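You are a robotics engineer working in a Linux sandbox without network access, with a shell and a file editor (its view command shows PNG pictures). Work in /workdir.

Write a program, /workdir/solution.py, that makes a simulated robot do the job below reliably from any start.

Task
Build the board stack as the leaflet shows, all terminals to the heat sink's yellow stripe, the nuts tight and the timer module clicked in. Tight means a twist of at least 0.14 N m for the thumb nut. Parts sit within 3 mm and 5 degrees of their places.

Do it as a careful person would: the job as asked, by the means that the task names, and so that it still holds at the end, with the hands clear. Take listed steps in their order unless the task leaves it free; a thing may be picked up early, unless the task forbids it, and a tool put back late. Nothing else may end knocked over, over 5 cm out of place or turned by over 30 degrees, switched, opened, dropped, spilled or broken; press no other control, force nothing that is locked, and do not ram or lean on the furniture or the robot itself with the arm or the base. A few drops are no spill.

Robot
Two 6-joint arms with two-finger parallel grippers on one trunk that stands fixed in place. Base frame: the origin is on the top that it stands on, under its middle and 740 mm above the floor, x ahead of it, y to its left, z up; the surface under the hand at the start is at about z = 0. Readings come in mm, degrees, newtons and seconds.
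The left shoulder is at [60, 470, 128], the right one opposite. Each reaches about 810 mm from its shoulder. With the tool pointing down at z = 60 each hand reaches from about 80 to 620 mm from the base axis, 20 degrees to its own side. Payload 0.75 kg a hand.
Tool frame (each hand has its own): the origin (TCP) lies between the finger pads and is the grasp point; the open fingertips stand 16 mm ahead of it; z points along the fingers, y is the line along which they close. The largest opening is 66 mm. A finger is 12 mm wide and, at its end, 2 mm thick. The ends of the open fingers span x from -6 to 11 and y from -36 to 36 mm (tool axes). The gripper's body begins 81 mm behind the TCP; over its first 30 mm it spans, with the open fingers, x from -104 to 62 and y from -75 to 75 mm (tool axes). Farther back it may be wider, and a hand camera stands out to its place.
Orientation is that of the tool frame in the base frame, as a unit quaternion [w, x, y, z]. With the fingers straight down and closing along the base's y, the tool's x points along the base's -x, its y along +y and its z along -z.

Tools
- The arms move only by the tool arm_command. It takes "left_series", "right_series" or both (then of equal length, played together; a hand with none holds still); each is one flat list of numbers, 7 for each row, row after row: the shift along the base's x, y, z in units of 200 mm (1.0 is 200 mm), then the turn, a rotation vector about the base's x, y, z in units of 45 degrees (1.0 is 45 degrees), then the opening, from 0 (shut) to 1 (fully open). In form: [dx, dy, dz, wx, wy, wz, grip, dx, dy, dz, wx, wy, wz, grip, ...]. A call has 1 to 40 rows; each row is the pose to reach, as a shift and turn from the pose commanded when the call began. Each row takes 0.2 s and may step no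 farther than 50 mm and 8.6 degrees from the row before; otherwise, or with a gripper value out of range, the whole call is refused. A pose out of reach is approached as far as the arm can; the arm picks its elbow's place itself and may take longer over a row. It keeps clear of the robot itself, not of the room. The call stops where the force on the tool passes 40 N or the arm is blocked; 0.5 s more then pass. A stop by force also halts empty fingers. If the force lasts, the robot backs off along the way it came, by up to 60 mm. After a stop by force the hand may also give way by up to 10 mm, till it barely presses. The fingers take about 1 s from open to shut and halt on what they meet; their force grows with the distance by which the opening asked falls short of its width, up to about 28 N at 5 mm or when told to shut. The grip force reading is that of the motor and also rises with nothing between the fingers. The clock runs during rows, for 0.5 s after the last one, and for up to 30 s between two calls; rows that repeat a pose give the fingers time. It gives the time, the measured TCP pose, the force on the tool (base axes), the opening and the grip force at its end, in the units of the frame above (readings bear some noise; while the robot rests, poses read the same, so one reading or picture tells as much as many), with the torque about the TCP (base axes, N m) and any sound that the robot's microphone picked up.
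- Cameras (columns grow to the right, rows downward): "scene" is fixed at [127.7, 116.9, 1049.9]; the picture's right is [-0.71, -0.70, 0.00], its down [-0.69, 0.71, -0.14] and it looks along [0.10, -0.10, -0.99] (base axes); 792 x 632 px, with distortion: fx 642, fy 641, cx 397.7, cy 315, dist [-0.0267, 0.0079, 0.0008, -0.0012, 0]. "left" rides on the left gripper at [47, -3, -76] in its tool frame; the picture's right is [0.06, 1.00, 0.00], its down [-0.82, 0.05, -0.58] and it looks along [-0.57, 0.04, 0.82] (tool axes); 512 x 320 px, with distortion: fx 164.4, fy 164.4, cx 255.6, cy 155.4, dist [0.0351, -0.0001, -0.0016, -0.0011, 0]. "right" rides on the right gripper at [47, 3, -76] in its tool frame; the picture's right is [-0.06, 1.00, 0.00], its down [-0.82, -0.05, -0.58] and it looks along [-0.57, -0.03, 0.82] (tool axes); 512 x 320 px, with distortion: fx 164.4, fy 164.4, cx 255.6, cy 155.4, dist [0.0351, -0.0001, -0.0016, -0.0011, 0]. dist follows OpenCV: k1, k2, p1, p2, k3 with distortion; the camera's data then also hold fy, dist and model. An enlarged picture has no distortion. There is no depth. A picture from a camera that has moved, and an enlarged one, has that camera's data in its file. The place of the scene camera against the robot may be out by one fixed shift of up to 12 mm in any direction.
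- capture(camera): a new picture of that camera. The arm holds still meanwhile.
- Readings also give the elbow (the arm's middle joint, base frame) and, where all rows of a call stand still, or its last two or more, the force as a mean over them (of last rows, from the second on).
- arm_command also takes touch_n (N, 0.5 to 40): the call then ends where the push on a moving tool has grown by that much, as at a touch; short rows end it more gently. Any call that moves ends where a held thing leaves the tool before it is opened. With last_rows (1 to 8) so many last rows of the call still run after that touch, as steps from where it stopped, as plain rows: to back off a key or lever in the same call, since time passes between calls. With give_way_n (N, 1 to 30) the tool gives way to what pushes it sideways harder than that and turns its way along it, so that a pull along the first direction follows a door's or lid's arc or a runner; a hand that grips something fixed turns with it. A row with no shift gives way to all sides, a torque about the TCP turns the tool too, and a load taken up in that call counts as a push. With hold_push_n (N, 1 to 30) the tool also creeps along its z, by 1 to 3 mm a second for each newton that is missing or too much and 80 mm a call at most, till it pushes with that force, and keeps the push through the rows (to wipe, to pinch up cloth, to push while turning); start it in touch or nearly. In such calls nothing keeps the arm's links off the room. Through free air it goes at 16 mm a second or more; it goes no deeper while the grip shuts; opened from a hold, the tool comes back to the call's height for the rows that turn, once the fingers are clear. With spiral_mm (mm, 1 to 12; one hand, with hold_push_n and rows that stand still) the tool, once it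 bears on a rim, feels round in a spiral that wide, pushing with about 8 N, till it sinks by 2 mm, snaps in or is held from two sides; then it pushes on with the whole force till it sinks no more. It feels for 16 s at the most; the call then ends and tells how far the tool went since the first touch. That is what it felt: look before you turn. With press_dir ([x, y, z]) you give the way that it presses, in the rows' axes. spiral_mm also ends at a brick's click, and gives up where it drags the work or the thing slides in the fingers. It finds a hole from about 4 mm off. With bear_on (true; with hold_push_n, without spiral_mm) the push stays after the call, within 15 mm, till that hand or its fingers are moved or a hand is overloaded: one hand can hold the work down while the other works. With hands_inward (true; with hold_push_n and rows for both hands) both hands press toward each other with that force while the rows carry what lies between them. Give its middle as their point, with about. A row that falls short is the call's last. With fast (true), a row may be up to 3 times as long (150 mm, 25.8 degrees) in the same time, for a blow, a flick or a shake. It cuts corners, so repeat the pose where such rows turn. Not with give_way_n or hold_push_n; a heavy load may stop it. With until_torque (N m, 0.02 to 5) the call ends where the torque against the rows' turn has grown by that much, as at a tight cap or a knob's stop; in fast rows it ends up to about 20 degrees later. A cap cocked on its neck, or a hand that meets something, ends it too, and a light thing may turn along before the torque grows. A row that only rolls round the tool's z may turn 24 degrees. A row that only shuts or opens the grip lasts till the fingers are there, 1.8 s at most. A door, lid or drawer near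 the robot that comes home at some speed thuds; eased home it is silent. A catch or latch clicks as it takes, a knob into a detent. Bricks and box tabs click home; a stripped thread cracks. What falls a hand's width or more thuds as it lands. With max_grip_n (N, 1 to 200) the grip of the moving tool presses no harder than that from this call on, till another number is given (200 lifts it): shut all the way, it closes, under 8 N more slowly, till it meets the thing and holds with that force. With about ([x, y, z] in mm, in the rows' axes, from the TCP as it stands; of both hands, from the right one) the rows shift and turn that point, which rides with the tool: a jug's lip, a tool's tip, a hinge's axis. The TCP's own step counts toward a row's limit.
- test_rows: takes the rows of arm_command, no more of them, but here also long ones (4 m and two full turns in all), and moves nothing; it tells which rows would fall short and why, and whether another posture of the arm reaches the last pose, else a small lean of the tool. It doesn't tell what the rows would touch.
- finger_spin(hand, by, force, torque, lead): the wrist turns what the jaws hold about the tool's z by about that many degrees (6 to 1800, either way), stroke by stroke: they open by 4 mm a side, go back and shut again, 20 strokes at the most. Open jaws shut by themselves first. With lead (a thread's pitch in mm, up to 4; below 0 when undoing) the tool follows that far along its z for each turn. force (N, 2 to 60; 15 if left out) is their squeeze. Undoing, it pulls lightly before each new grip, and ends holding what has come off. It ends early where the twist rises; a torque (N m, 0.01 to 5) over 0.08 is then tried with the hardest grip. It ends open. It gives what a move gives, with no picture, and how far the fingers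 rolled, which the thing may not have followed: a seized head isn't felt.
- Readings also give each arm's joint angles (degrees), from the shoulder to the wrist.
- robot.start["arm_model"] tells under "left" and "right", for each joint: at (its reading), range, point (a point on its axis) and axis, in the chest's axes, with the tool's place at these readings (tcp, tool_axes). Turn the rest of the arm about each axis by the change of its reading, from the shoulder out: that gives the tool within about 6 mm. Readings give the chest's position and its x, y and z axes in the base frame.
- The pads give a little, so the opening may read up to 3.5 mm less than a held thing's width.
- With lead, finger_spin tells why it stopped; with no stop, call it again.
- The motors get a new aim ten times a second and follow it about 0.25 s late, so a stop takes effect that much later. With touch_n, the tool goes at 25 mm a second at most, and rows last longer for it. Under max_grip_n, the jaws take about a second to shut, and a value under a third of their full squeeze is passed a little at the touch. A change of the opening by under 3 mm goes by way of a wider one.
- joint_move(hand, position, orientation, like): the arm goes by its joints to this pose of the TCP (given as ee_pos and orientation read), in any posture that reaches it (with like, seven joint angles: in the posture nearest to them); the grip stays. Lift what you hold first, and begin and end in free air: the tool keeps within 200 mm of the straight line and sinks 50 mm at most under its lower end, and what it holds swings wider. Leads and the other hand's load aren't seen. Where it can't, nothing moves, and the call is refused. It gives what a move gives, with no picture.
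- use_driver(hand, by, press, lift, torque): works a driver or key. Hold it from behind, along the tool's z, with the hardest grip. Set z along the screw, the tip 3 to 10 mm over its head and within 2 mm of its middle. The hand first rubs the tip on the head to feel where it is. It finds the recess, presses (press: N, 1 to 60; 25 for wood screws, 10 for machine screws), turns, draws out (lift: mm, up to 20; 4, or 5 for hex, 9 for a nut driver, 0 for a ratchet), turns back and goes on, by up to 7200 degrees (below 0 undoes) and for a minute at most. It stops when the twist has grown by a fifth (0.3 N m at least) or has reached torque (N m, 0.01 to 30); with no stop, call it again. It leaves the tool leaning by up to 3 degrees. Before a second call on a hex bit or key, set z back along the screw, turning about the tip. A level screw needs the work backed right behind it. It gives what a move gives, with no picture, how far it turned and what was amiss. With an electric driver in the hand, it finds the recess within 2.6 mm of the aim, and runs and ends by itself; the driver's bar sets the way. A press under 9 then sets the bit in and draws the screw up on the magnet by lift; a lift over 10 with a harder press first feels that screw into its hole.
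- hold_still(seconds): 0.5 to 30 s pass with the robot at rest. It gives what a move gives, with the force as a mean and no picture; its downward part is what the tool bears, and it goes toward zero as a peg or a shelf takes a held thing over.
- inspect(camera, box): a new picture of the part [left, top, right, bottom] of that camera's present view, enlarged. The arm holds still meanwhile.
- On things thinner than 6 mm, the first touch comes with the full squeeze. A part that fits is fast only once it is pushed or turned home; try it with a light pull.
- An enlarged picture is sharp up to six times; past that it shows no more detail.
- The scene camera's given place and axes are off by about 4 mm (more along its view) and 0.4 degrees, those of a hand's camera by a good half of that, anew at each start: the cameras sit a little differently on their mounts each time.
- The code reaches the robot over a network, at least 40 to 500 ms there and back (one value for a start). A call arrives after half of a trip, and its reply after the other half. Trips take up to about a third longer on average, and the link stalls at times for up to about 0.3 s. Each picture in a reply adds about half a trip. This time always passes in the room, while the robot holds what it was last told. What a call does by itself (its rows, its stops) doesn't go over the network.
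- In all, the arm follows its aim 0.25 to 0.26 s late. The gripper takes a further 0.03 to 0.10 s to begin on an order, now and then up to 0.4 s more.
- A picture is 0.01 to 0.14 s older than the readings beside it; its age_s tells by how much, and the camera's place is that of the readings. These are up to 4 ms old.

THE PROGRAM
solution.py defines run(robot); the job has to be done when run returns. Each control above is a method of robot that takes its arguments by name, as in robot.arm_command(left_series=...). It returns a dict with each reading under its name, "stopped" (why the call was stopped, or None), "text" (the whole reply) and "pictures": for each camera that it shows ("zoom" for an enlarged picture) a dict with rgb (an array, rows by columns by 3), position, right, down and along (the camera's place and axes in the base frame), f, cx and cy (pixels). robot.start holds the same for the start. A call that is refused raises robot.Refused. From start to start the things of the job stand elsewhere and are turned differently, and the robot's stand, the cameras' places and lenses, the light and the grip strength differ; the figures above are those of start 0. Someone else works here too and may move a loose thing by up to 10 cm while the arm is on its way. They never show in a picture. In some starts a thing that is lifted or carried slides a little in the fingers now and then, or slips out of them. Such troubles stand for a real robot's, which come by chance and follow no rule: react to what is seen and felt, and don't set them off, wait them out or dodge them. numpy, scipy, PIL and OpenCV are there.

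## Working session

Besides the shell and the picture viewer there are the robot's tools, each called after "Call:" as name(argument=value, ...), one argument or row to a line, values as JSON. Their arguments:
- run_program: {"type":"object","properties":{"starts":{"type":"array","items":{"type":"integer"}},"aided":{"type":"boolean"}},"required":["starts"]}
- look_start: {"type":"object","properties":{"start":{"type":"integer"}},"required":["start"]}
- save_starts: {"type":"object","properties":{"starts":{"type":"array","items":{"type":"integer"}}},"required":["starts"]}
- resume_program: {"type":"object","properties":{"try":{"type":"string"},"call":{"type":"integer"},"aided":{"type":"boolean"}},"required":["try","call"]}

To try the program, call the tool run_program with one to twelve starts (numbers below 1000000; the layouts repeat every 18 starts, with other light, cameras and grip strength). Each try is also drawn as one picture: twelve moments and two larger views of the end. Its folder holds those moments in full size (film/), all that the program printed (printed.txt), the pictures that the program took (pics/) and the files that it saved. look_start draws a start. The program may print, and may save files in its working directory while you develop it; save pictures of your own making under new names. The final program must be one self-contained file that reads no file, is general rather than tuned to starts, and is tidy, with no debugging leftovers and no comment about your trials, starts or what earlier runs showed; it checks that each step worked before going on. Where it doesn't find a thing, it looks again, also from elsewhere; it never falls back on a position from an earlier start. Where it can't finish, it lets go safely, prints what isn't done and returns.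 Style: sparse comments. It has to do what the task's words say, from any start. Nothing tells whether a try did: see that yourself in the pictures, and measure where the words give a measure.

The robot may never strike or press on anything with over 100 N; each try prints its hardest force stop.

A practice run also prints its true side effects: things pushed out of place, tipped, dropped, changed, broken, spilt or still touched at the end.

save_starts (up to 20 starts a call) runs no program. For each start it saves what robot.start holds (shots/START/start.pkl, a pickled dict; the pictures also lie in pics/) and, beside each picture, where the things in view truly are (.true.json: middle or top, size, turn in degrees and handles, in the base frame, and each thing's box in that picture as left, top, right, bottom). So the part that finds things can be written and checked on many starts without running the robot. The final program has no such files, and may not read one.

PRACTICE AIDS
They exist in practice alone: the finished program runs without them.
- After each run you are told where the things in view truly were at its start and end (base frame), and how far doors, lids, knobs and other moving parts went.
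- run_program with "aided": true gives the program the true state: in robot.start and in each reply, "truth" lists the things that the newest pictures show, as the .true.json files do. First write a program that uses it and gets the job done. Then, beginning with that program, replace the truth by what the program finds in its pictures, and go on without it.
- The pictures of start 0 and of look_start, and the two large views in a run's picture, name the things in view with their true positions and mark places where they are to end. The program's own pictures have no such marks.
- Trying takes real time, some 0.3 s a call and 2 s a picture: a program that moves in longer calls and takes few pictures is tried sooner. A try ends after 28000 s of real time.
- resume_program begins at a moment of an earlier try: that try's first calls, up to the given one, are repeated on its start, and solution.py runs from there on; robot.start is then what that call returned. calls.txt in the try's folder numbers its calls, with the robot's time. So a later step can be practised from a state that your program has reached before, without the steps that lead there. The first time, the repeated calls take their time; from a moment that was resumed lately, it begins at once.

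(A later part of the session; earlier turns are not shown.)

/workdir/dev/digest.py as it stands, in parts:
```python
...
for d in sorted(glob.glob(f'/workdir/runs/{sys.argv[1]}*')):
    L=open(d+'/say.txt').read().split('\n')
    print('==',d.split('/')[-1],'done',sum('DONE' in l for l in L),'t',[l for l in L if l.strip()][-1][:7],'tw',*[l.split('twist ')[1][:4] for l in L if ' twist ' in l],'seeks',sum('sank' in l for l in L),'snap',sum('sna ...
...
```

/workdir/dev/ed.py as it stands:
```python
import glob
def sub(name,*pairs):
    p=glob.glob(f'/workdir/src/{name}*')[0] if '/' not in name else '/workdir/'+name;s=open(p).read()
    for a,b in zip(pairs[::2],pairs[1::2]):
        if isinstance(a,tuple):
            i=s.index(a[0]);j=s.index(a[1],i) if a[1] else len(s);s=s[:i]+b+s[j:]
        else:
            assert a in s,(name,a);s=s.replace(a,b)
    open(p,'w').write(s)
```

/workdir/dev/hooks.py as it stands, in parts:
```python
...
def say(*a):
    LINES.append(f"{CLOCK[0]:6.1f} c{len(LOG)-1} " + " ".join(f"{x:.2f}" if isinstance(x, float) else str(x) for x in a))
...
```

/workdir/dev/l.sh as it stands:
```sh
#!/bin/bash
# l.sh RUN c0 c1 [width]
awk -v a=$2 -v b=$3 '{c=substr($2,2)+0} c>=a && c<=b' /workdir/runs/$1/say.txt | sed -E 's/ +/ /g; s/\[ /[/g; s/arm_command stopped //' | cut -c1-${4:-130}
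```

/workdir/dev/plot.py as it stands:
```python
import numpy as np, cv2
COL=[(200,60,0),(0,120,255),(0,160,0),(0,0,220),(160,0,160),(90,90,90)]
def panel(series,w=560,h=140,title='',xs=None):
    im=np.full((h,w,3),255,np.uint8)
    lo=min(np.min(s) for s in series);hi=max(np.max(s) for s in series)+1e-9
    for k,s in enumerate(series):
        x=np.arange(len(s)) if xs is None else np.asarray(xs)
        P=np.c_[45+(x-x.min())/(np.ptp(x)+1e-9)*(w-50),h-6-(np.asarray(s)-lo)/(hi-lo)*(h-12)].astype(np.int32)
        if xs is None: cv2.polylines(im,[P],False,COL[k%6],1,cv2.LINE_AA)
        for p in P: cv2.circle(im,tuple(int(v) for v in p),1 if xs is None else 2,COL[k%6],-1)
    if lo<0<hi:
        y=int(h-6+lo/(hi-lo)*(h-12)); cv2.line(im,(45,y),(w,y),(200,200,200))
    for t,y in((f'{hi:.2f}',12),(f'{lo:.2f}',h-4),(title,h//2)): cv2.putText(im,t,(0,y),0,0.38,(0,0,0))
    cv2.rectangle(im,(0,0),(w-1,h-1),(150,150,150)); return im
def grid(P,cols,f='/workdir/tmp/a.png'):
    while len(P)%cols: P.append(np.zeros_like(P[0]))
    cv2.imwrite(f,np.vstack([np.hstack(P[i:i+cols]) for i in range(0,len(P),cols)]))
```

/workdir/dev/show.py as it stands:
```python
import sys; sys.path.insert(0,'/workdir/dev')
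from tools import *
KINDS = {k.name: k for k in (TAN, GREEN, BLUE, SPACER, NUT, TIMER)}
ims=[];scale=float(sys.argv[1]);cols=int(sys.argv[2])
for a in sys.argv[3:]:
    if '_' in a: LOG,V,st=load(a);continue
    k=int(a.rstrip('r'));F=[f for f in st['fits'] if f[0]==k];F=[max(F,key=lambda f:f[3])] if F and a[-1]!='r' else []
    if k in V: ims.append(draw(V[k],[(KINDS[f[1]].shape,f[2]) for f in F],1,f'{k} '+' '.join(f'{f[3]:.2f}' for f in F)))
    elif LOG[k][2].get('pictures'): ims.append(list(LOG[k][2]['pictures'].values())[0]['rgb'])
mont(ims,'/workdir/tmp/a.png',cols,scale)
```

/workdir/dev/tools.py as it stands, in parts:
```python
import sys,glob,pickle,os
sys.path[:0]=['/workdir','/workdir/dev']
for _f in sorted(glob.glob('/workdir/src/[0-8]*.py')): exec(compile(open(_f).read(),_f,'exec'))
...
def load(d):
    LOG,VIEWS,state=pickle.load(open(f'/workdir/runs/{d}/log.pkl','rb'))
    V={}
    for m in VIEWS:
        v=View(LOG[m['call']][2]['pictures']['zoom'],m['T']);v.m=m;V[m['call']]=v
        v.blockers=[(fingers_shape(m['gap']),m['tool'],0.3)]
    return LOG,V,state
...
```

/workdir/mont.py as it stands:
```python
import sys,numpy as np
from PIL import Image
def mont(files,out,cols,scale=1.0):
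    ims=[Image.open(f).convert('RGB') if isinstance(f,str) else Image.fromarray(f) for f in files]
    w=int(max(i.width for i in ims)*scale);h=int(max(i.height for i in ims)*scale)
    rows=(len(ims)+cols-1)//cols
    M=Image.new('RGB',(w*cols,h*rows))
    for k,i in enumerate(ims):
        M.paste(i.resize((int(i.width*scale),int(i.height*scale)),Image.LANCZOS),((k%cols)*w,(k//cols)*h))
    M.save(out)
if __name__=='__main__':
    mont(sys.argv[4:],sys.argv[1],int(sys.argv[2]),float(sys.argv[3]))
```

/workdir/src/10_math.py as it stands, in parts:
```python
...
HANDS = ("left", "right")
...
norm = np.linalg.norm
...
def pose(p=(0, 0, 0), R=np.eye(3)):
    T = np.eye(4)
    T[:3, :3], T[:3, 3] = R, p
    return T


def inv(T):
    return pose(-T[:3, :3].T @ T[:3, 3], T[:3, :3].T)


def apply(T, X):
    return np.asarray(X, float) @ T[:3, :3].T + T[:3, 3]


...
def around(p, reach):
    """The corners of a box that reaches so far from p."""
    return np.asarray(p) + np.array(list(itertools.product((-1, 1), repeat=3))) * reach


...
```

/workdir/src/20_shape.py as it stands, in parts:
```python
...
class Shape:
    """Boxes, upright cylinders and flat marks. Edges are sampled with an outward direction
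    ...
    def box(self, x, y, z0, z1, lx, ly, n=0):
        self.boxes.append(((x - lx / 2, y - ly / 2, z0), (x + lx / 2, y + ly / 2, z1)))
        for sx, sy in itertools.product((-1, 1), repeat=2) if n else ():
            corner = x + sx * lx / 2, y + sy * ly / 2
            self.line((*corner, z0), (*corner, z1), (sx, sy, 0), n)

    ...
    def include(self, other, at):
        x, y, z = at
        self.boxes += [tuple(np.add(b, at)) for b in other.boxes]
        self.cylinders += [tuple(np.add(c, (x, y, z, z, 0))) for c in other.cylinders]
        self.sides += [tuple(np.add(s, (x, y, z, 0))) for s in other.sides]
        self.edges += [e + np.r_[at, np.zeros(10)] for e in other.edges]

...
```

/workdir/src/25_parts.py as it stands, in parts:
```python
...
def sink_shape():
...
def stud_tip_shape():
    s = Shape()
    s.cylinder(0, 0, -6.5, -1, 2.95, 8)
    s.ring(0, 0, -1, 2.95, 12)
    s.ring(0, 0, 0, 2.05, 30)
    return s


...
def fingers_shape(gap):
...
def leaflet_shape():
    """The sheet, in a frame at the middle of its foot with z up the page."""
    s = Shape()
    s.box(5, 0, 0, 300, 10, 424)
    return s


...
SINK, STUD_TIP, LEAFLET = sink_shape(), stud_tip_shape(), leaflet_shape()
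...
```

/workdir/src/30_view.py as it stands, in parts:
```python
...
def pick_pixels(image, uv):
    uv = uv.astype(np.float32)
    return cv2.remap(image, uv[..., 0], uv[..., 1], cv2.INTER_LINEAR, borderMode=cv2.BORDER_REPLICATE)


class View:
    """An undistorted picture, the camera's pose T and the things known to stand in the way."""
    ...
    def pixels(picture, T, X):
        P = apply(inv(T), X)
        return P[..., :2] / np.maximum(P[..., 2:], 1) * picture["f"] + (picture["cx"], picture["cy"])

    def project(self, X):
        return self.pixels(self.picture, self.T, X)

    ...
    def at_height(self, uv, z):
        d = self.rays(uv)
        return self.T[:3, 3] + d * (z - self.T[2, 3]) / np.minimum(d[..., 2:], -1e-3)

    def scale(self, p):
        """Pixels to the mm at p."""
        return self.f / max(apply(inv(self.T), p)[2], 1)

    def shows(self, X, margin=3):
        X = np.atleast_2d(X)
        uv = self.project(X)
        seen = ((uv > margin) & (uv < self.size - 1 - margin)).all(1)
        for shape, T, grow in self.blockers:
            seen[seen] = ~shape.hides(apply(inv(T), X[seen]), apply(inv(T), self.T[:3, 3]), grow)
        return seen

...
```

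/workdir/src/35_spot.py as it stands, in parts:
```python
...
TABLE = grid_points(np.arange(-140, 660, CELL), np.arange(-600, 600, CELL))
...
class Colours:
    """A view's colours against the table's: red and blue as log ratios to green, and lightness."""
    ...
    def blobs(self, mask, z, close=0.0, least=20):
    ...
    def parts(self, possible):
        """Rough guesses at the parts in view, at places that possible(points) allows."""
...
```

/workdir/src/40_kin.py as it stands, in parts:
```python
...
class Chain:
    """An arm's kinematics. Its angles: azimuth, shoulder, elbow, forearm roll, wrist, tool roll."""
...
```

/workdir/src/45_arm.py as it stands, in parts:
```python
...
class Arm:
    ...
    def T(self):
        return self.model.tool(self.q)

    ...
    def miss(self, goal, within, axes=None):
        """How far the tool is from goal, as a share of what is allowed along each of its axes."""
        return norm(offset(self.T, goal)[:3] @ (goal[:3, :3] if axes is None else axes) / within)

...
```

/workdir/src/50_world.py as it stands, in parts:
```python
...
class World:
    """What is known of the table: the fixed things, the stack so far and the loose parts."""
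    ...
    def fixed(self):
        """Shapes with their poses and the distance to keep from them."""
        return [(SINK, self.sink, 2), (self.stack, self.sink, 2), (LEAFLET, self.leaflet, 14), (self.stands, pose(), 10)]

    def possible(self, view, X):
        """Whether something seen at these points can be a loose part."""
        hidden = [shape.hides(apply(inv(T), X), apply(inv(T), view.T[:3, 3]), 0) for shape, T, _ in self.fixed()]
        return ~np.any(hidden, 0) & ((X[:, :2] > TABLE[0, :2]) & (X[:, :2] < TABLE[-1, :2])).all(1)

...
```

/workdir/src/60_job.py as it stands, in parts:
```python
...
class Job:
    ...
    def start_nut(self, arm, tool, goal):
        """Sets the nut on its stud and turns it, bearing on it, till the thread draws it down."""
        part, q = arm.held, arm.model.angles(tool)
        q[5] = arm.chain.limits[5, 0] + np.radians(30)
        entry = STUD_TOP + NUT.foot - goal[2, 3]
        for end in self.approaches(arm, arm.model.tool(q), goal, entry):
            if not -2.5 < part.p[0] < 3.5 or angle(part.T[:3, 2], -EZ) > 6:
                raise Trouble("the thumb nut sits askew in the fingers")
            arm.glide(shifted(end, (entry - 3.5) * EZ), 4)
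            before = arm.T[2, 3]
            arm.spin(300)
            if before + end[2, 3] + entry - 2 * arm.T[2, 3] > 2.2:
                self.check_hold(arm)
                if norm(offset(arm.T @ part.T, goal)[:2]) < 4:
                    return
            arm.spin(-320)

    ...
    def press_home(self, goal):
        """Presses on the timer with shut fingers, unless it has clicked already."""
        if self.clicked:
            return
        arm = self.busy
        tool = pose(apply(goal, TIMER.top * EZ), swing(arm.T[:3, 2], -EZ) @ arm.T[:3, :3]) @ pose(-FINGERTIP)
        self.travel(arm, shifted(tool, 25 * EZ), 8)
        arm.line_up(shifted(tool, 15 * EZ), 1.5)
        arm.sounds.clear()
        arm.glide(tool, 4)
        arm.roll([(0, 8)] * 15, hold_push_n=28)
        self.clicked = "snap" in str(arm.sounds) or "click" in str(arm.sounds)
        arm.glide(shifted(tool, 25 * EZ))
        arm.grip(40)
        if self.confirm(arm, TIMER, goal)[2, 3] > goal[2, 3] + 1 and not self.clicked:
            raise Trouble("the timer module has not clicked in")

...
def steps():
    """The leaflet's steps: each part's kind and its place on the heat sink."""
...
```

View /workdir/tmp/a.png

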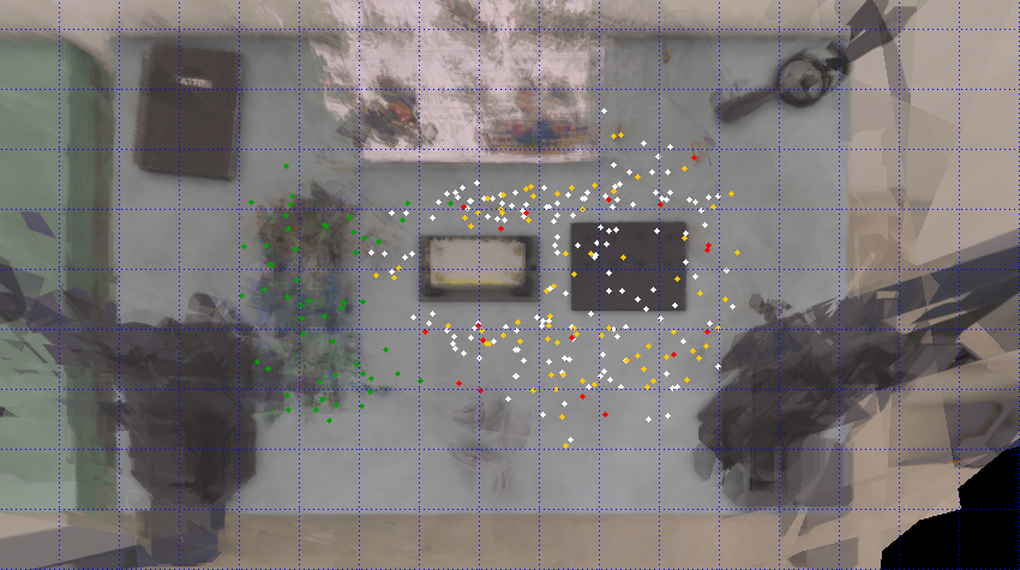

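```bash
cd /workdir; python3 - <<'EOF'
import sys; sys.path.insert(0,'/workdir/dev')
from ed import sub
sub('25','''LEAFLET_LEAN = 31.5
''','''LEAFLET_LEAN = 31.5
BENCH_HALF = (600, 385)
''','''class Kind:''','''def wall_shape():
    """The wall behind the bench, to whose middle the heat sink's nest is screwed."""
    s = Shape()
    s.box(0, BENCH_HALF[1] + 200, 0, 1000, 2000, 400)
    return s


class Kind:''','SINK, STUD_TIP, LEAFLET = sink_shape(), stud_tip_shape(), leaflet_shape()','SINK, STUD_TIP, LEAFLET, WALL = sink_shape(), stud_tip_shape(), leaflet_shape(), wall_shape()')
sub('50','''        return [(SINK, self.sink, 2), (self.stack, self.sink, 2), (LEAFLET, self.leaflet, 14), (self.stands, pose(), 10)]
''','''        return [(SINK, self.sink, 2), (self.stack, self.sink, 2), (LEAFLET, self.leaflet, 14),
                (self.stands, pose(), 10), (WALL, self.sink, 25)]
''','''        return ~np.any(hidden, 0) & ((X[:, :2] > TABLE[0, :2]) & (X[:, :2] < TABLE[-1, :2])).all(1)
''','''        on_bench = (np.abs(apply(inv(self.sink), X)[:, :2]) + 25 < BENCH_HALF).all(1)
        back, aside, _ = apply(inv(self.leaflet), X).T
        return on_bench & ~np.any(hidden, 0) & ((back < 0) | (np.abs(aside) > 212 + back / 5))
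''')
EOF
cat > tmp/det2.py <<'EOF'
import sys,time; sys.path.insert(0,'/workdir/dev')
from tools import *
import collections
if not os.path.exists('tmp/views.pkl'):
    D=[]
    for r in sorted(glob.glob('runs/022_*')):
        LOG,V,st=load(r[5:]);S=st['sink'];off=np.r_[S[:2,3]-(np.round((S[:2,3]-(8,40))/50)*50+(8,40)),0]
        calls=sorted({int(l.split()[1][1:]) for l in open(r+'/say.txt') if ' saw' in l});last=[]
        sh=[Chain(LOG[0][2],h).shoulder for h in HANDS]
        for k in calls:
            if k not in V: continue
            v=V[k];key=np.r_[v.T[:3,3],v.at_height(v.size/2,0)]
            if any(norm(key-x)<12 for x in last): continue
            last.append(key)
            D.append((r[9:],k,v.picture,v.m,S,st['leaflet'],sh,[(t['name'],t['centre']+off,t.get('tilt')) for t in LOG[k][2]['truth']]))
        del LOG,V
    pickle.dump(D,open('tmp/views.pkl','wb'))
D=pickle.load(open('tmp/views.pkl','rb'));cnt=collections.Counter();miss=[];extra=[]
def crop(v,p,text):
    uv=v.project(p);s=v.scale(p)*28;g=np.linspace(-s,s,100);im=pick_pixels(v.rgb,np.stack(np.meshgrid(g,g),-1)+uv).copy();cv2.putText(im,text,(1,10),0,0.33,(255,255,0),1,cv2.LINE_AA);return im
for r,k,pic,m,S,Lf,sh,truth in D:
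    w=World(S,sh);w.leaflet=Lf
    for kind,at in steps(): w.stack.include(kind.shape,at)
    v=View(pic,m['T'],[(fingers_shape(m['gap']),m['tool'],0.3)]+[(a,T,0.5) for a,T,_ in w.fixed()[:2]]);c=Colours(v,m['table'])
    P=[p for p in c.parts(lambda X:w.possible(v,X)) if not p.kind.is_board]
    for n,p,tilt in truth:
        if n not in('spacer','thumb nut','timer module'): continue
        mm=[q for q in P if q.kind.name==n and norm(v.at_height(v.project(q.p),p[2])-p)<14]
        for q in mm:P.remove(q)
        if v.shows(around(p,(10,10,5))).all() and w.possible(v,p[None])[0]:
            cnt[n,bool(mm)]+=1
            if not mm: miss.append(crop(v,p,f'{r[5:]} {k} {v.scale(p):.1f}'))
    for q in P: cnt[q.kind.name,'extra']+=1;extra.append(crop(v,q.p,f'{q.kind.name[:2]} {r[5:]} {k}'))
print(len(D),sorted(cnt.items(),key=str))
pad=lambda L:(L+[np.zeros((100,100,3),np.uint8)]*(-len(L)%13))
mont(pad(miss[:39])+pad(extra[:26]),'tmp/a.png',13,1)
EOF
python3 tmp/det2.py
```

```text
459 [(('spacer', 'extra'), 69), (('spacer', False), 3), (('spacer', True), 150), (('thumb nut', 'extra'), 4), (('thumb nut', False), 5), (('thumb nut', True), 132), (('timer module', False), 3), (('timer module', True), 31)]
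```

View /workdir/tmp/a.png

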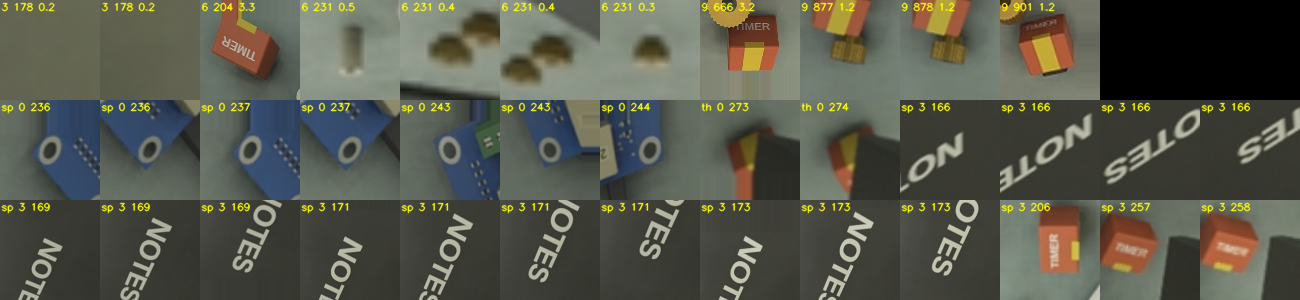

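```bash
cd /workdir; cat > tmp/c6.py <<'EOF'
import sys,time; sys.path.insert(0,'/workdir/dev')
from tools import *
D=pickle.load(open('tmp/views.pkl','rb'));ims=[]
for r,k,pic,m,S,Lf,sh,truth in D:
    p={'start3':(272,-306,18),'start8':(163,-372,7)}.get(r)
    if not p: continue
    p=p+np.r_[S[:2,3]-(np.round((S[:2,3]-(8,40))/50)*50+(8,40)),0]
    w=World(S,sh);w.leaflet=Lf
    v=View(pic,m['T'],[(fingers_shape(m['gap']),m['tool'],0.3)])
    if v.shows(p)[0]:
        c=Colours(v,m['table']);mask=c.pale if r=='start3' else (c.blue < -0.36) & (c.red > 0.1) & (c.red < 0.45) & (c.light > -0.95)
        print(r,k,w.possible(v,p[None]),[(int(b.area),int(b.length),int(b.width),np.percentile(c.gleam[b.pixels[:,1],b.pixels[:,0]],90).round(2)) for b in c.blobs(mask,p[2],1.5,45) if norm(b.p-p)<25])
        s=v.scale(p)*60;g=np.linspace(-s,s,200);uv=np.stack(np.meshgrid(g,g),-1)+v.project(p)
        ims.append(np.vstack([pick_pixels(v.rgb,uv),pick_pixels(np.dstack([mask]*3).astype(np.uint8)*255,uv)]))
mont(ims[:7],'tmp/a.png',7,0.9)
EOF
python3 tmp/c6.py
```

```text
start3 55 [False] [(210, 25, 12, np.float32(0.09))]
start3 178 [False] []
```

View /workdir/tmp/a.png

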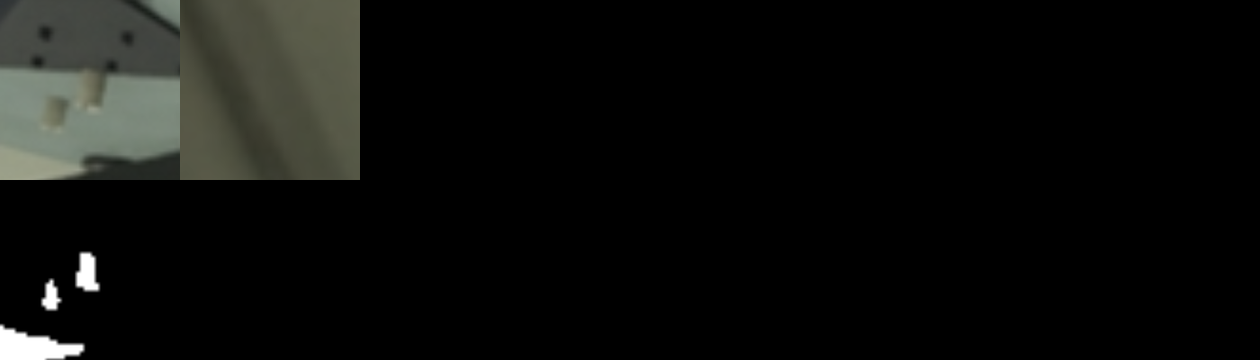

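```bash
cd /workdir; dev/l.sh 022_start4 290 301 120; dev/l.sh 022_start4 140 151 110; python3 dev/show.py 0.7 4 022_start4 292 293 294 295 296 146 149 150 151 185 222
```

```text
 438.3 c291 sink 0.94 154 off [-0.37 0.25 -0.8 -0.33 -0.1 -0. ] res [0.28 -0.84 1.07 0.35 0.08 -0.01]
 438.3 c291 DONE 7 spacer
 438.3 c291 STEP 8 spacer (63, 22, 72.4)
 438.3 c291 plan spacer [207. -416. 14.] right 0.21 leans 0 0 [230. -67. 87.]
 441.5 c292 move right [206. -418. 84.] [0.79 0.28 2.42 0.04 -0.49 -0.42]
 441.5 c293 saw spa[204. -416.]
 441.5 c293 fit_part spacer 0.83 69 [204.9 -414.6 11.8] yaw -0.0 tilt 0.3 TRUTH spacer [206.0, -422.0, 12.0] yaw -4.0 ti
 441.5 c293 examined [204.9 -414.6 11.8] yaw -0.0 tilt 0.3 TRUTH spacer [206.0, -422.0, 12.0] yaw -4.0 tilt 0
 441.5 c293 plan spacer [205. -415. 12.] right 0.02 leans 0 0 [230. -67. 87.]
 442.8 c294 move right [204. -417. 54.] [3.78 -1.35 30.64 0.03 -0.58 -0. ]
 445.4 c295 settle [4.4 -2. 31. 0.2 -0.9 -0.7] elbow 138
 445.4 c296 saw spa[205. -415.]
 445.4 c296 examined [205.1 -414.5 11.9] yaw -0.1 tilt 0.2 0.93/77 TRUTH spacer [206.0, -422.0, 12.0] yaw -4.0 tilt 0
 447.8 c297 glide [2.3 -3.5 32.7 0.1 -0.7 -0. ] F [-1.4, 0.9, 3.1] gap 28.30
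 456.4 c301 settle [4.2 -0.7 25.9 -0. -0.6 -0.5] elbow 142
 456.4 c301 TROUBLE Trouble('the fingers did not get round the spacer') 
 213.8 c140 saw gre[3. 181.] spa[111. 191.]
 213.8 c140 examined [2.6 180.7 12. ] yaw 59.7 tilt 9.3 0.98/250 TRUTH stacking board [4.0, 173.0, 20.0] yaw 5
 216.0 c141 glide [-0.7 0.3 -1.1 0.2 -0.2 0.1] F [-0.3, -1.1, 2.3] gap 66.00
 217.7 c142 grip 0.00 -> 49.50 32.80
 219.2 c143 glide [-1.4 -1.2 -2.6 0.1 0.2 0.1] F [-1.7, -0.5, -5.0] gap 49.50
 222.9 c144 STOPPED in row 15 (left hand): the held thing left the tool; the commanded pose is now the measure
 224.6 c145 grip 66.00 -> 65.80 0.10
 225.8 c146 glide [0.3 2.8 -4.6 1.5 -0. -0.3] F [0.5, -0.8, -3.0] gap 65.80
 225.8 c146 TROUBLE Slip('the green board slipped out of the fingers') 
 227.3 c147 move left [61. 212. 200.] [0.14 4.07 -3.13 1.44 0.03 -0.39]
 229.9 c149 saw gre[92. 208.] blu[132. 256.] thu[198. 170.]
 229.9 c149 plan green board [92. 208. 9.] left 4.96 leans 10 10 [205. 3. 80.]
 232.3 c150 move left [96. 198. 104.] [0.5 5.21 -1.76 1.03 -0.87 -0.66]
 232.3 c151 saw gre[88. 208.] blu[128. 256.]
 232.3 c151 fit_part green board NONE [88. 208. 9.] yaw 100.0 tilt 0.0 TRUTH stacking board [90.0, 203.0, 33.0
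 232.3 c151 TROUBLE Mistake('the green board was not where it was expected') 
```

View /workdir/tmp/a.png

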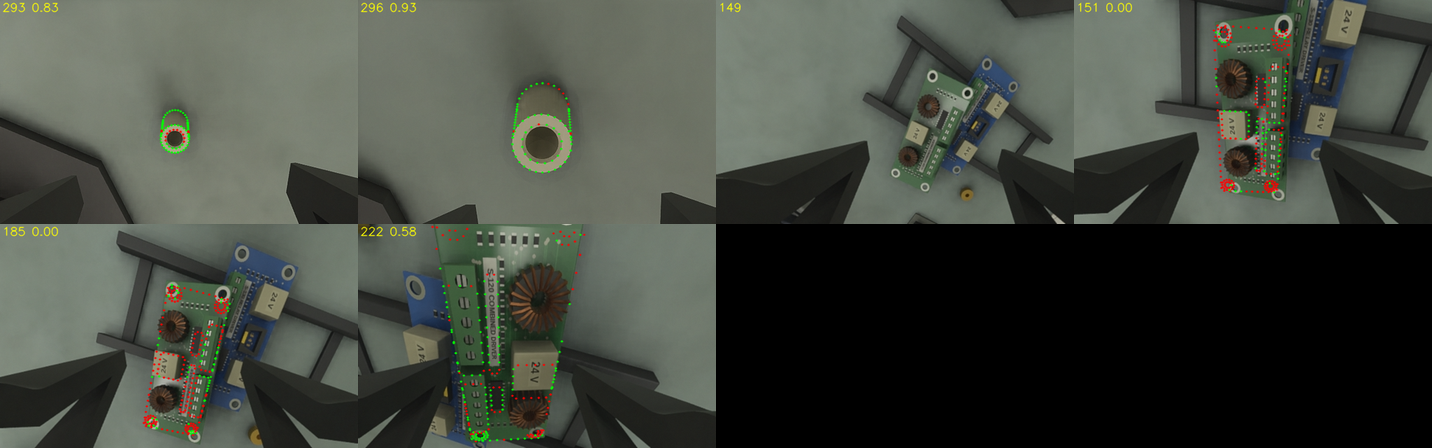

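```bash
cd /workdir; python3 - <<'EOF'
import sys; sys.path.insert(0,'/workdir/dev')
from tools import *
import re,collections
LOG,V,st=load('022_start4')
for c in (294,297):
    print({k:v for k,v in LOG[c][2].items() if not k.startswith(('left','chest','truth','text','pict'))})
    print([l[:400] for l in LOG[c][2]['text'].split('\n') if not l.startswith(('left','right','chest','t:'))])
for c in (301,313,325,337,349,361): print(LOG[c][2]['right_joint angles'],LOG[c][2]['right_ee_pos'])
print(np.degrees(Chain(LOG[0][2],'right').limits).round().tolist(),Chain(LOG[0][2],'right').length)
EOF
grep -rh "test_rows" runs/*/calls.txt | head -2 | cut -c1-200
```

```text
{'stopped': None, 't': 442.8, 'right_ee_pos': [208.3, -424.3, 85.3], 'right_orientation': [0.012, 0.789, 0.614, 0.019], 'right_ft_force': [0.6, 1.1, 3.4], 'right_ft_torque': [-0.06, 0.12, 0.0], 'right_finger_gap': 28.3, 'right_gripper_force': 0.0, 'right_joint angles': [17.7, -36.1, 0.0, 149.8, -0.5, 63.7, 122.1], 'right_elbow': [-64.7, -510.2, 406.6], 'right hand out of reach, approached as far as the arm can': "row 1 (row 1: the arm would meet the robot's body; short by 7.0 mm and 0.0 degrees)", "right joints allow a turn about the tool's z of": [50.0, -290.0]}
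[]
{'stopped': None, 't': 447.8, 'right_ee_pos': [206.9, -426.4, 61.5], 'right_orientation': [0.012, 0.789, 0.614, 0.02], 'right_ft_force': [-1.4, 0.9, 3.1], 'right_ft_torque': [-0.05, 0.14, -0.03], 'right_finger_gap': 28.3, 'right_gripper_force': 0.0, 'right_joint angles': [17.1, -33.4, 0.0, 153.5, -0.5, 57.2, 121.6], 'right_elbow': [-50.4, -500.6, 409.3], 'right hand out of reach, approached as far as the arm can': "row 7 (row 7: the arm would meet the robot's body; short by 7.0 mm and 0.0 degrees)", "right joints allow a turn about the tool's z of": [50.0, -290.0]}
[]
[18.1, -31.4, 0.0, 154.1, -0.6, 54.8, 123.0] [208.8, -423.5, 53.7]
[61.6, 29.0, 0.0, 84.6, -0.5, 64.3, 121.1] [289.4, -48.7, 41.5]
[17.3, -27.4, 0.0, 154.7, -0.6, 49.4, 121.9] [218.2, -422.4, 40.6]
[61.4, 30.5, 0.0, 84.2, -0.6, 63.4, 121.0] [293.0, -47.2, 31.6]
[17.8, -30.3, 0.0, 154.5, -0.8, 53.0, 122.5] [211.2, -423.6, 49.3]
[61.6, 28.9, 0.0, 85.1, -0.4, 63.7, 121.0] [288.6, -48.9, 40.2]
[[-175.0, 175.0], [-93.0, 81.0], [-9.0, 167.0], [-175.0, 175.0], [-105.0, 126.0], [-175.0, 175.0]] [305.91 300.   199.81]
```

```bash
cd /workdir; dev/l.sh 022_start4 302 313 110; python3 - <<'EOF'
import sys; sys.path.insert(0,'/workdir/dev')
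from tools import *
for r in sorted(glob.glob('runs/022_*')):
    LOG,VV,st=pickle.load(open(r+'/log.pkl','rb'));n=0
    for i,l in enumerate(LOG):
        for k,v in l[2].items():
            if 'out of reach' in k and n<3: n+=1;h=k.split()[0];print(r[9:],i,v[:90],l[2][h+'_ee_pos'],l[2][h+'_joint angles'][3])
EOF
```

```text
 457.5 c302 grip 40.30 -> 39.60 0.00
 458.7 c303 glide [4. 0.5 26.8 0.5 -1.7 0. ] F [2.1, -0.3, -2.1] gap 40.00
 458.7 c303 plan spacer [289. -44. 14.] right 0.04 leans 0 0 [230. -67. 87.]
 461.4 c304 move right [291. -46. 84.] [0.08 2.38 20.61 -0. -0.12 -0.22]
 461.4 c305 saw spa[292. -45.]
 461.4 c305 fit_part spacer 0.84 70 [290.7 -43.7 12.5] yaw -0.0 tilt 0.1 TRUTH spacer [291.0, -52.0, 12.0] yaw
 461.4 c305 examined [290.7 -43.7 12.5] yaw -0.0 tilt 0.1 TRUTH spacer [291.0, -52.0, 12.0] yaw 27.0 tilt 0
 461.4 c305 plan spacer [291. -44. 13.] right 0.04 leans 0 0 [230. -67. 87.]
 463.2 c306 move right [292. -46. 55.] [3.45 -2.56 16.76 -0.48 0.1 -0.76]
 465.6 c307 settle [1. -0.8 18.5 -0.2 -0.2 -0.4] elbow 70
 465.6 c308 saw spa[291. -44.]
 465.6 c308 examined [290.9 -43.9 12.8] yaw -0.0 tilt 0.1 0.94/77 TRUTH spacer [291.0, -52.0, 12.0] yaw 27.0 t
 468.0 c309 glide [2.4 -3.8 12.9 -0.6 0.1 -0.5] F [0.3, 2.1, 1.9] gap 27.90
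 477.8 c313 settle [1.3 -0.4 14.5 0.2 -0.3 -0.2] elbow 73
 477.8 c313 TROUBLE Trouble('the fingers did not get round the spacer') 
start0 499 row 5 (row 5: joint 6 at its end (1 is at the shoulder); short by 1.0 mm and 13.0 degrees) [379.8, 27.8, 109.7] 48.2
start0 500 row 2 (row 2: joint 6 at its end (1 is at the shoulder); short by 1.0 mm and 22.0 degrees) [379.8, 27.9, 109.7] 48.2
start0 501 row 2 (row 2: joint 6 at its end (1 is at the shoulder); short by 1.0 mm and 22.0 degrees) [380.6, 28.8, 109.6] 48.2
start4 294 row 1 (row 1: the arm would meet the robot's body; short by 7.0 mm and 0.0 degrees) [208.3, -424.3, 85.3] 149.8
start4 297 row 7 (row 7: the arm would meet the robot's body; short by 7.0 mm and 0.0 degrees) [206.9, -426.4, 61.5] 153.5
start4 301 row 1 (row 1: the arm would meet the robot's body; short by 3.0 mm and 2.0 degrees) [208.8, -423.5, 53.7] 154.1
start6 441 row 5 (row 5: joint 6 at its end (1 is at the shoulder); short by 1.0 mm and 10.0 degrees) [378.2, 32.0, 113.2] 48.7
start6 442 row 2 (row 2: joint 6 at its end (1 is at the shoulder); short by 1.0 mm and 22.0 degrees) [379.3, 32.8, 113.3] 48.7
start6 443 row 2 (row 2: joint 6 at its end (1 is at the shoulder); short by 1.0 mm and 22.0 degrees) [379.7, 32.7, 113.3] 48.8
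```

```bash
cd /workdir; for s in 0 2 5 8 9; do echo start $s; grep " twist " runs/022_start$s/say.txt | head -4 | sed -E 's/ +/ /g; s/0\././g; s/,//g' | cut -d' ' -f3-; python3 - <<EOF
import pickle,numpy as np
LOG,V,st=pickle.load(open('runs/022_start$s/log.pkl','rb'))
for h in ('left','right'):
    t=[l[2][h+'_ft_torque'][2] for l in LOG if l[0]=='arm_command' and len(l[1].get(h+'_series',[]))==280]
    if t: print('  running',h,len(t),np.median(t),np.std(t).round(3))
if $s==5: print([t for t in LOG[-12][2].get('truth',[])+LOG[-3][2].get('truth',[])+LOG[-2][2].get('truth',[]) if t['name'][0]=='t'][-2:])
EOF
done
```

```text
start 0
c369 twist .16 [.02 -.02 .01 .21 .17 .12 .06 .19 .23 -.03] 28.20 18.30
c456 twist .15 [.02 -.02 -.07 .06 .18 .22 .21 .11 .07 .04] 28.30 18.50
  running left 16 0.01 0.027
start 2
c320 twist .19 [.01 -.03 -.05 .23 .26 .19 .13 .05 .23 .01] 32.80 18.40
c418 twist .16 [-.02 .01 -.04 -.06 .07 .17 .23 .22 .18 .08 .01] 32.70 18.60
twist .18 [-.01 .0 -.06 .24 .27 .17 .15 .05 .19 .01] 33.20 18.80
twist .25 [.04 -.01 .02 .31 .24 .1 .08 .16 .35 .02] 32.90 18.10
  running left 9 0.04 0.017
  running right 11 0.01 0.023
start 5
c318 twist .25 [-.01 .0 .01 .26 .15 .12 .15 .34 .3 .01] 32.80 18.90
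c386 twist .24 [.04 .01 -.05 .24 .19 .06 .18 .3 .33 -.03] 33.60 18.50
c437 twist .22 [.04 -.02 -.05 .24 .14 .1 .23 .31 .27 -.01] 33.10 18.70
twist .20 [.03 -.02 -.08 .17 .06 .14 .29 .27 .2 .02] 32.70 18.60
  running left 9 0.01 0.024
  running right 11 0.03 0.015
[{'name': 'thumb nut', 'centre': [330.0, 103.0, 94.0], 'size': [20.0, 20.0, 14.0], 'yaw': -51.0, 'tilt': 0, 'foot_top_z': [87.0, 101.0]}, {'name': 'timer module', 'centre': [319.0, 39.0, 102.0], 'size': [26.0, 21.0, 28.0], 'yaw': -90.0, 'tilt': 0, 'foot_top_z': [88.0, 116.0]}]
start 8
c346 twist .14 [.01 -.03 -.01 .18 .1 .08 .19 .19 .16 .0] 23.60 19.10
c357 twist .17 [-.02 -.01 -.02 .2 .14 .08 .18 .26 .21 -.01] 24.50 19.10
c432 twist .14 [-.01 -.01 .01 .01 -.01 .14 .08 .12 .24 .19 .14 .0] 24.10 19.20
twist .16 [-.01 .03 .0 -.01 .14 .08 .11 .22 .24 .18 -.02] 24.40 19.00
  running left 10 0.045 0.02
  running right 5 0.03 0.019
start 9
c404 twist .11 [-.04 .01 -.02 .03 .06 .11 .23 .14 .12 .09 -.01] 21.90 18.90
c415 twist .13 [.04 -.02 -.07 .07 .15 .24 .15 .12 .1 .01] 21.90 18.50
c442 twist .11 [.0 -.01 -.03 .06 .11 .2 .17 .12 .12 .02] 22.00 18.90
c453 twist .12 [-.01 -.01 -.05 .11 .07 .17 .18 .16 .09 .02] 22.20 19.00
  running left 9 0.02 0.022
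  running right 5 0.01 0.017
```

```bash
cd /workdir; f(){ dev/l.sh $1 $2 $3 150 | sed -E 's/TRUTH thumb nut//; s/tilt 0//; s/ F \[[^]]*\]//; s/(settle|glide) \[([^ ]+ [^ ]+ [^ ]+)[^]]*\]/\1 \2/' | cut -d' ' -f3- | cut -c1-95; }; f 022_start0 398 424; echo; f 022_start9 756 793
```

```text
c398 roll [336.62 147.54 109.99] Tz 0.00 gap 19.10  [337.0, 153.0, 99.0] yaw -152.0 
c399 roll [336.23 147.74 109.91] Tz 0.05 gap 19.20  [337.0, 154.0, 98.0] yaw -32.0 
c400 grip 30.00 -> 30.10 0.10
c401 settle -1. 0.7 0.2 elbow 81
c402 roll [337.64 148.94 111.12] Tz 0.00 gap 19.30  [337.0, 154.0, 97.0] yaw 89.0 
c403 roll [337.34 148.65 111.01] Tz 0.03 gap 19.40  [337.0, 154.0, 96.0] yaw 139.0 
c404 roll [337.13 148.24 110.9 ] Tz 0.02 gap 18.90  [337.0, 154.0, 96.0] yaw -148.0 
c405 roll [337.43 148.64 110.7 ] Tz 0.04 gap 19.00  [337.0, 154.0, 95.0] yaw 133.0 
c406 roll [337.84 148.94 110.72] Tz 0.03 gap 18.90  [337.0, 154.0, 95.0] yaw 52.0 
c407 roll [337.84 148.94 110.92] Tz 0.00 gap 18.40  [337.0, 153.0, 95.0] yaw -28.0 
c408 roll [337.64 148.44 111.12] Tz 0.03 gap 18.80  [337.0, 153.0, 95.0] yaw -104.0 
c409 roll [337.73 148.54 111.12] Tz 0.01 gap 18.60  [337.0, 153.0, 95.0] yaw 173.0 
c410 roll [337.84 148.64 111.02] Tz -0.01 gap 18.50  [337.0, 153.0, 94.0] yaw 92.0 
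c411 roll [337.43 148.34 111.01] Tz 0.09 gap 19.00  [337.0, 153.0, 94.0] yaw 18.0 
c412 roll [336.93 148.45 110.99] Tz 0.09 gap 18.80  [337.0, 154.0, 94.0] yaw -2.0 
c413 roll [336.54 148.25 110.91] Tz 0.13 gap 18.70  [337.0, 154.0, 94.0] yaw -2.0 
c414 roll [335.92 147.55 110.79] Tz 0.10 gap 18.70  [337.0, 154.0, 94.0] yaw -2.0 
c415 grip 30.00 -> 29.60 0.20
c416 settle -0.6 -0.6 1.6 elbow 81
c417 roll [336.92 147.86 112.48] Tz 0.05 gap 18.50  [337.0, 153.0, 94.0] yaw -2.0 
c418 grip 30.00 -> 29.50 0.10
c419 settle 0.3 -0.3 0.4 elbow 81
c420 roll [336.42 147.75 111.09] Tz 0.07 gap 18.90  [337.0, 153.0, 94.0] yaw -3.0 
c421 grip 30.00 -> 29.80 0.10
c422 settle -0.3 1. -0.3 elbow 81
c423 STOPPED in row 10 (left hand): the held thing left the tool; the commanded pose is now the
c423 roll [343.48 156.15 110.79] Tz -0.01 gap 13.20  [335.0, 152.0, 94.0] yaw -7.0 
c423 TROUBLE Trouble('the fingers lost the thumb nut') 
c424 grip 25.20 -> 25.20 0.10

roll [383.04 -71.78 109.82] Tz 0.04 gap 18.70  [380.0, -74.0, 98.0] yaw -179.0 
roll [383.24 -71.77 109.92] Tz 0.02 gap 18.70  [380.0, -74.0, 98.0] yaw -89.0 
roll [383.34 -71.77 109.82] Tz -0.01 gap 18.80  [380.0, -74.0, 97.0] yaw 1.0 
roll [383.24 -71.88 109.9 ] Tz 0.00 gap 18.80  [380.0, -74.0, 96.0] yaw 92.0 
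roll [383.25 -71.88 109.83] Tz 0.01 gap 18.70  [380.0, -74.0, 95.0] yaw -179.0 
roll [383.15 -71.98 109.63] Tz 0.05 gap 18.60  [380.0, -74.0, 95.0] yaw 97.0 
roll [383.24 -71.87 109.32] Tz 0.03 gap 18.90  [380.0, -74.0, 95.0] yaw 16.0 
roll [383.04 -71.78 109.83] Tz 0.02 gap 18.90  [380.0, -74.0, 95.0] yaw -69.0 
roll [383.44 -71.58 109.9 ] Tz 0.04 gap 18.50  [380.0, -74.0, 95.0] yaw -148.0 
roll [383.33 -71.77 109.61] Tz 0.02 gap 18.80  [380.0, -74.0, 94.0] yaw 136.0 
roll [383.23 -71.87 109.51] Tz 0.02 gap 18.90  [380.0, -74.0, 94.0] yaw 58.0 
roll [382.64 -72.07 109.63] Tz 0.08 gap 18.90  [380.0, -74.0, 94.0] yaw 1.0 
roll [382.75 -71.68 109.62] Tz 0.01 gap 19.10  [380.0, -74.0, 94.0] yaw -5.0 
roll [383.12 -76.56 110.58] Tz 0.00 gap 13.70  [386.0, -72.0, 95.0] yaw -7.0 tilt 4
grip 30.00 -> 29.80 0.00
STOPPED in row 10 (right hand): the held thing left the tool; the commanded pose is now the mea
roll [381.04 -77.96 110.58] Tz 0.04 gap 12.10  [384.0, -72.0, 95.0] yaw -8.0 tilt 3
TROUBLE Trouble('the fingers lost the thumb nut') 
grip 24.10 -> 24.20 0.10
glide 0.6 -0.2 -5.9 gap 24.20
move right [383. -72. 138.] [2.42 1.19 -2.02 0.16 -0.09 0.02]
confirmed [0.24 0.83 0.99 -0.58 0.13 0. ] 0.99/103 0.99/83
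settle 2. -1.2 0.2 elbow 52
glide 0.1 0.4 0.9 gap 33.90
settle 0.5 -0.4 0. elbow 54
roll [384.05 -69.59 110.71] Tz 0.05 gap 19.20  [380.0, -72.0, 94.0] yaw -8.0 
roll [384.25 -69.19 110.89] Tz 0.06 gap 19.20  [380.0, -72.0, 94.0] yaw -8.0 
roll [384.75 -69.08 110.97] Tz 0.07 gap 19.20  [380.0, -72.0, 94.0] yaw -9.0 
roll [384.16 -69.79 110.6 ] Tz 0.10 gap 19.10  [380.0, -72.0, 94.0] yaw -9.0 
roll [384.65 -69.28 110.69] Tz 0.07 gap 19.20  [380.0, -72.0, 94.0] yaw -9.0 
roll [384.25 -69.68 110.61] Tz 0.09 gap 19.20  [380.0, -72.0, 94.0] yaw -9.0 
roll [384.35 -69.68 110.71] Tz 0.06 gap 19.10  [381.0, -72.0, 94.0] yaw -9.0 
roll [384.24 -69.48 110.59] Tz 0.05 gap 19.10  [380.0, -72.0, 94.0] yaw -9.0 
roll [384.34 -69.68 110.61] Tz 0.11 gap 19.10  [381.0, -72.0, 94.0] yaw -9.0 
roll [384.34 -69.48 110.59] Tz 0.09 gap 19.10  [380.0, -72.0, 94.0] yaw -9.0 
roll [384.65 -69.08 110.87] Tz 0.09 gap 19.10  [380.0, -72.0, 94.0] yaw -9.0 
roll [383.66 -69.89 110.62] Tz 0.09 gap 19.10  [381.0, -72.0, 94.0] yaw -9.0 
roll [384.54 -69.28 110.78] Tz 0.09 gap 19.10  [380.0, -72.0, 94.0] yaw -10.0 
STOPPED in row 10 (right hand): the held thing left the tool; the commanded pose is now the mea
roll [383.03 -76.77 111.85] Tz -0.01 gap 13.60  [386.0, -72.0, 95.0] yaw -12.0 tilt 4
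TROUBLE Trouble('the fingers lost the thumb nut') 
grip 25.60 -> 26.10 0.00
```

```bash
cd /workdir; python3 - <<'EOF'
import pickle,glob,numpy as np
for r in sorted(glob.glob('runs/01[1-7]_start1/log.pkl')):
    LOG,V,st=pickle.load(open(r,'rb'));o=[]
    for i,l in enumerate(LOG):
        if 'until_torque' in l[1] or l[0]=='finger_spin':
            h='left' if 'left_series' in l[1] else 'right'
            o.append(f"{i}:{len(l[1].get(h+'_series',[]))//7}r/{l[1].get('until_torque')}/{l[2][h+'_ft_torque'][2]}"+(' STOP'+l[2]['stopped'][14:18] if l[2]['stopped'] else ''))
    print(r[5:8],*o[:22])
EOF
f(){ dev/l.sh $1 $2 $3 170 | sed -E 's/TRUTH thumb nut//; s/tilt 0$//; s/ F \[[^]]*\]//; s/(settle|glide) \[([^ ]+ [^ ]+ [^ ]+)[^]]*\]/\1 \2/' | cut -d' ' -f3- | cut -c1-110; }; f 022_start9 850 880 | grep -v -E "settle|glide| move|saw$" | head -30;  f 022_start2 380 392 | tail -5; f 022_start6 145 152 | grep -E "plan|exam"
```

```text
011
012 1:0r/None/-0.02 3:0r/None/-0.01 5:0r/None/0.01 STOPon n
013 16:12r/0.2/0.01 22:12r/0.2/0.05 27:12r/0.2/-0.04 STOP 12 
014
015
017
grip 33.70 -> 33.90 0.10
confirmed [0.41 1.06 0.96 -0.46 0.23 -0. ] 0.99/82 0.95/83
DONE 13 thumb nut
STEP 14 thumb nut (63, -22, 93.60000000000001)
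move right [305. -418. 210.] [-0.45 0.25 0.14 0.51 -0.15 0.16]
SCENE
saw thu[183. -25.]
move left [272. 217. 330.] [-1.11 -0.35 -1.53 -0.2 0.02 0.24]
saw tim[169. 3.] thu[182. -24.]
saw tim[169. 3.] thu[182. -24.]
move left [36. 201. 320.] [0.07 -0.59 -0.33 -0.51 -0.18 0.65]
move left [350. 393. 330.] [-3.58 1.24 -1.42 0.29 -0.02 0.21]
move left [267. 82. 260.] [-2.23 -0.38 -1.13 0.13 0.01 0.17]
saw tim[169. 3.] thu[182. -24.]
saw tim[169. 3.] thu[182. -24.]
move left [388. 241. 260.] [-0.02 0.4 1.87 -0.43 -0.24 0.3 ]
saw spa[619. 439.] spa[611. 411.]
move left [124. 106. 230.] [0.86 -0.68 -1.48 -0.17 -0.19 0.29]
saw tim[168. 4.]
saw tim[168. 4.]
move left [305. 418. 210.] [-0.7 -1.25 -0.16 -0.18 -0.34 0.01]
move right [272. -217. 330.] [-0.01 -1.4 0.55 0.33 -0.05 0.07]
c389 roll [326.75 52.17 109.77] Tz 0.12 gap 19.00  [337.0, 53.0, 94.0] yaw -157.0 
c390 grip 27.00 -> 26.70 0.10
c391 glide -0.1 -0.1 -4.5 gap 26.70
c392 confirmed [0.54 -0.17 0.08 -0.75 -0.05 0. ] 0.98/102 0.97/101
c392 TROUBLE Trouble('the thumb nut is not tight') 
c149 plan spacer [527. 57. 14.] left 15.55 leans 30 30 [377. 133. 87.]
c151 examined [546.2 50.8 3.7] yaw 86.9 tilt 89.9  [459.0, 55.0, 7.0] yaw -155.0 
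c151 plan spacer [546. 51. 4.] left 187.64 leans 54 35 [375. 128. 83.]
```

```bash
cd /workdir; f(){ dev/l.sh $1 $2 $3 170 | sed -E 's/TRUTH thumb nut//; s/tilt 0$//; s/ F \[[^]]*\]//; s/(settle|glide) \[([^ ]+ [^ ]+ [^ ]+)[^]]*\]/\1 \2/' | cut -d' ' -f2- | cut -c1-110; }; grep PREPARED runs/022_start9/say.txt | sed -E 's/ +/ /g; s/.*tilt 31.5//'; f 022_start9 640 668 | grep -E "plan|saw|fit_part|glide" ;  python3 dev/show.py 0.7 4 022_start6 151 022_start9 666 905 30
```

```text
 tan[448. 312.] blu[284. 288.] gre[128. 308.] tim[172. 25.] thu[500. -93.] thu[433. 6.] thu[ 235. -386.] thu[ 176. -180.] spa[ 490. -326.] spa[ 472. -139.] spa[480. -31.] spa[ 402. -134.] spa[385. 103.] spa[ 179. -227.] spa[242. -33.] spa[221. 17.]
c644 glide -0.2 -0.4 -6. gap 33.70
c645 plan thumb nut [235. -386. 9.] right 10.23 stopover leans 0 0 [180. -23. 22.]
c648 saw thu[234. -387.]
c648 fit_part thumb nut 0.95 99 [233.1 -387.1 7.3] yaw -0.0 tilt 0.1  [231.0, -388.0, 7.0] yaw -118.0 
c648 plan thumb nut [233. -387. 7.] right 10.18 stopover leans 0 0 [180. -23. 22.]
c651 saw thu[233. -387.]
c652 glide -0.8 -0.6 -0.9 gap 33.80
c654 glide 0.3 0.2 0.9 gap 18.90
c658 glide -0. -0.4 1.3 gap 18.40
c660 glide -0.2 0.6 -7.3 gap 32.70
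c660 plan thumb nut [180. -23. 7.] left 0.15 leans 0 0 [339. 53. 109.]
c663 saw tim[169. 4.] thu[180. -23.]
c663 fit_part thumb nut 0.58 75 [182.1 -22.1 11.3] yaw 100.2 tilt 90.4  [180.0, -25.0, 9.0] yaw -59.0 tilt 49
c663 plan thumb nut [182. -22. 11.] right 109.43 stopover leans 35 55 [109. 83. 15.]
c666 saw thu[182. -22.]
c666 fit_part thumb nut NONE [182.1 -22.1 11.3] yaw 100.2 tilt 90.4  [180.0, -25.0, 9.0] yaw -59.0 tilt 49
c666 plan thumb nut [176. -180. 9.] right 10.23 stopover leans 0 0 [227. 25. 22.]
c668 saw thu[174. -179.]
c668 fit_part thumb nut 0.96 100 [174.5 -180.2 7.1] yaw 0.0 tilt 0.1  [172.0, -181.0, 7.0] yaw -13.0 
c668 plan thumb nut [174. -180. 7.] right 10.18 stopover leans 0 0 [227. 25. 22.]
```

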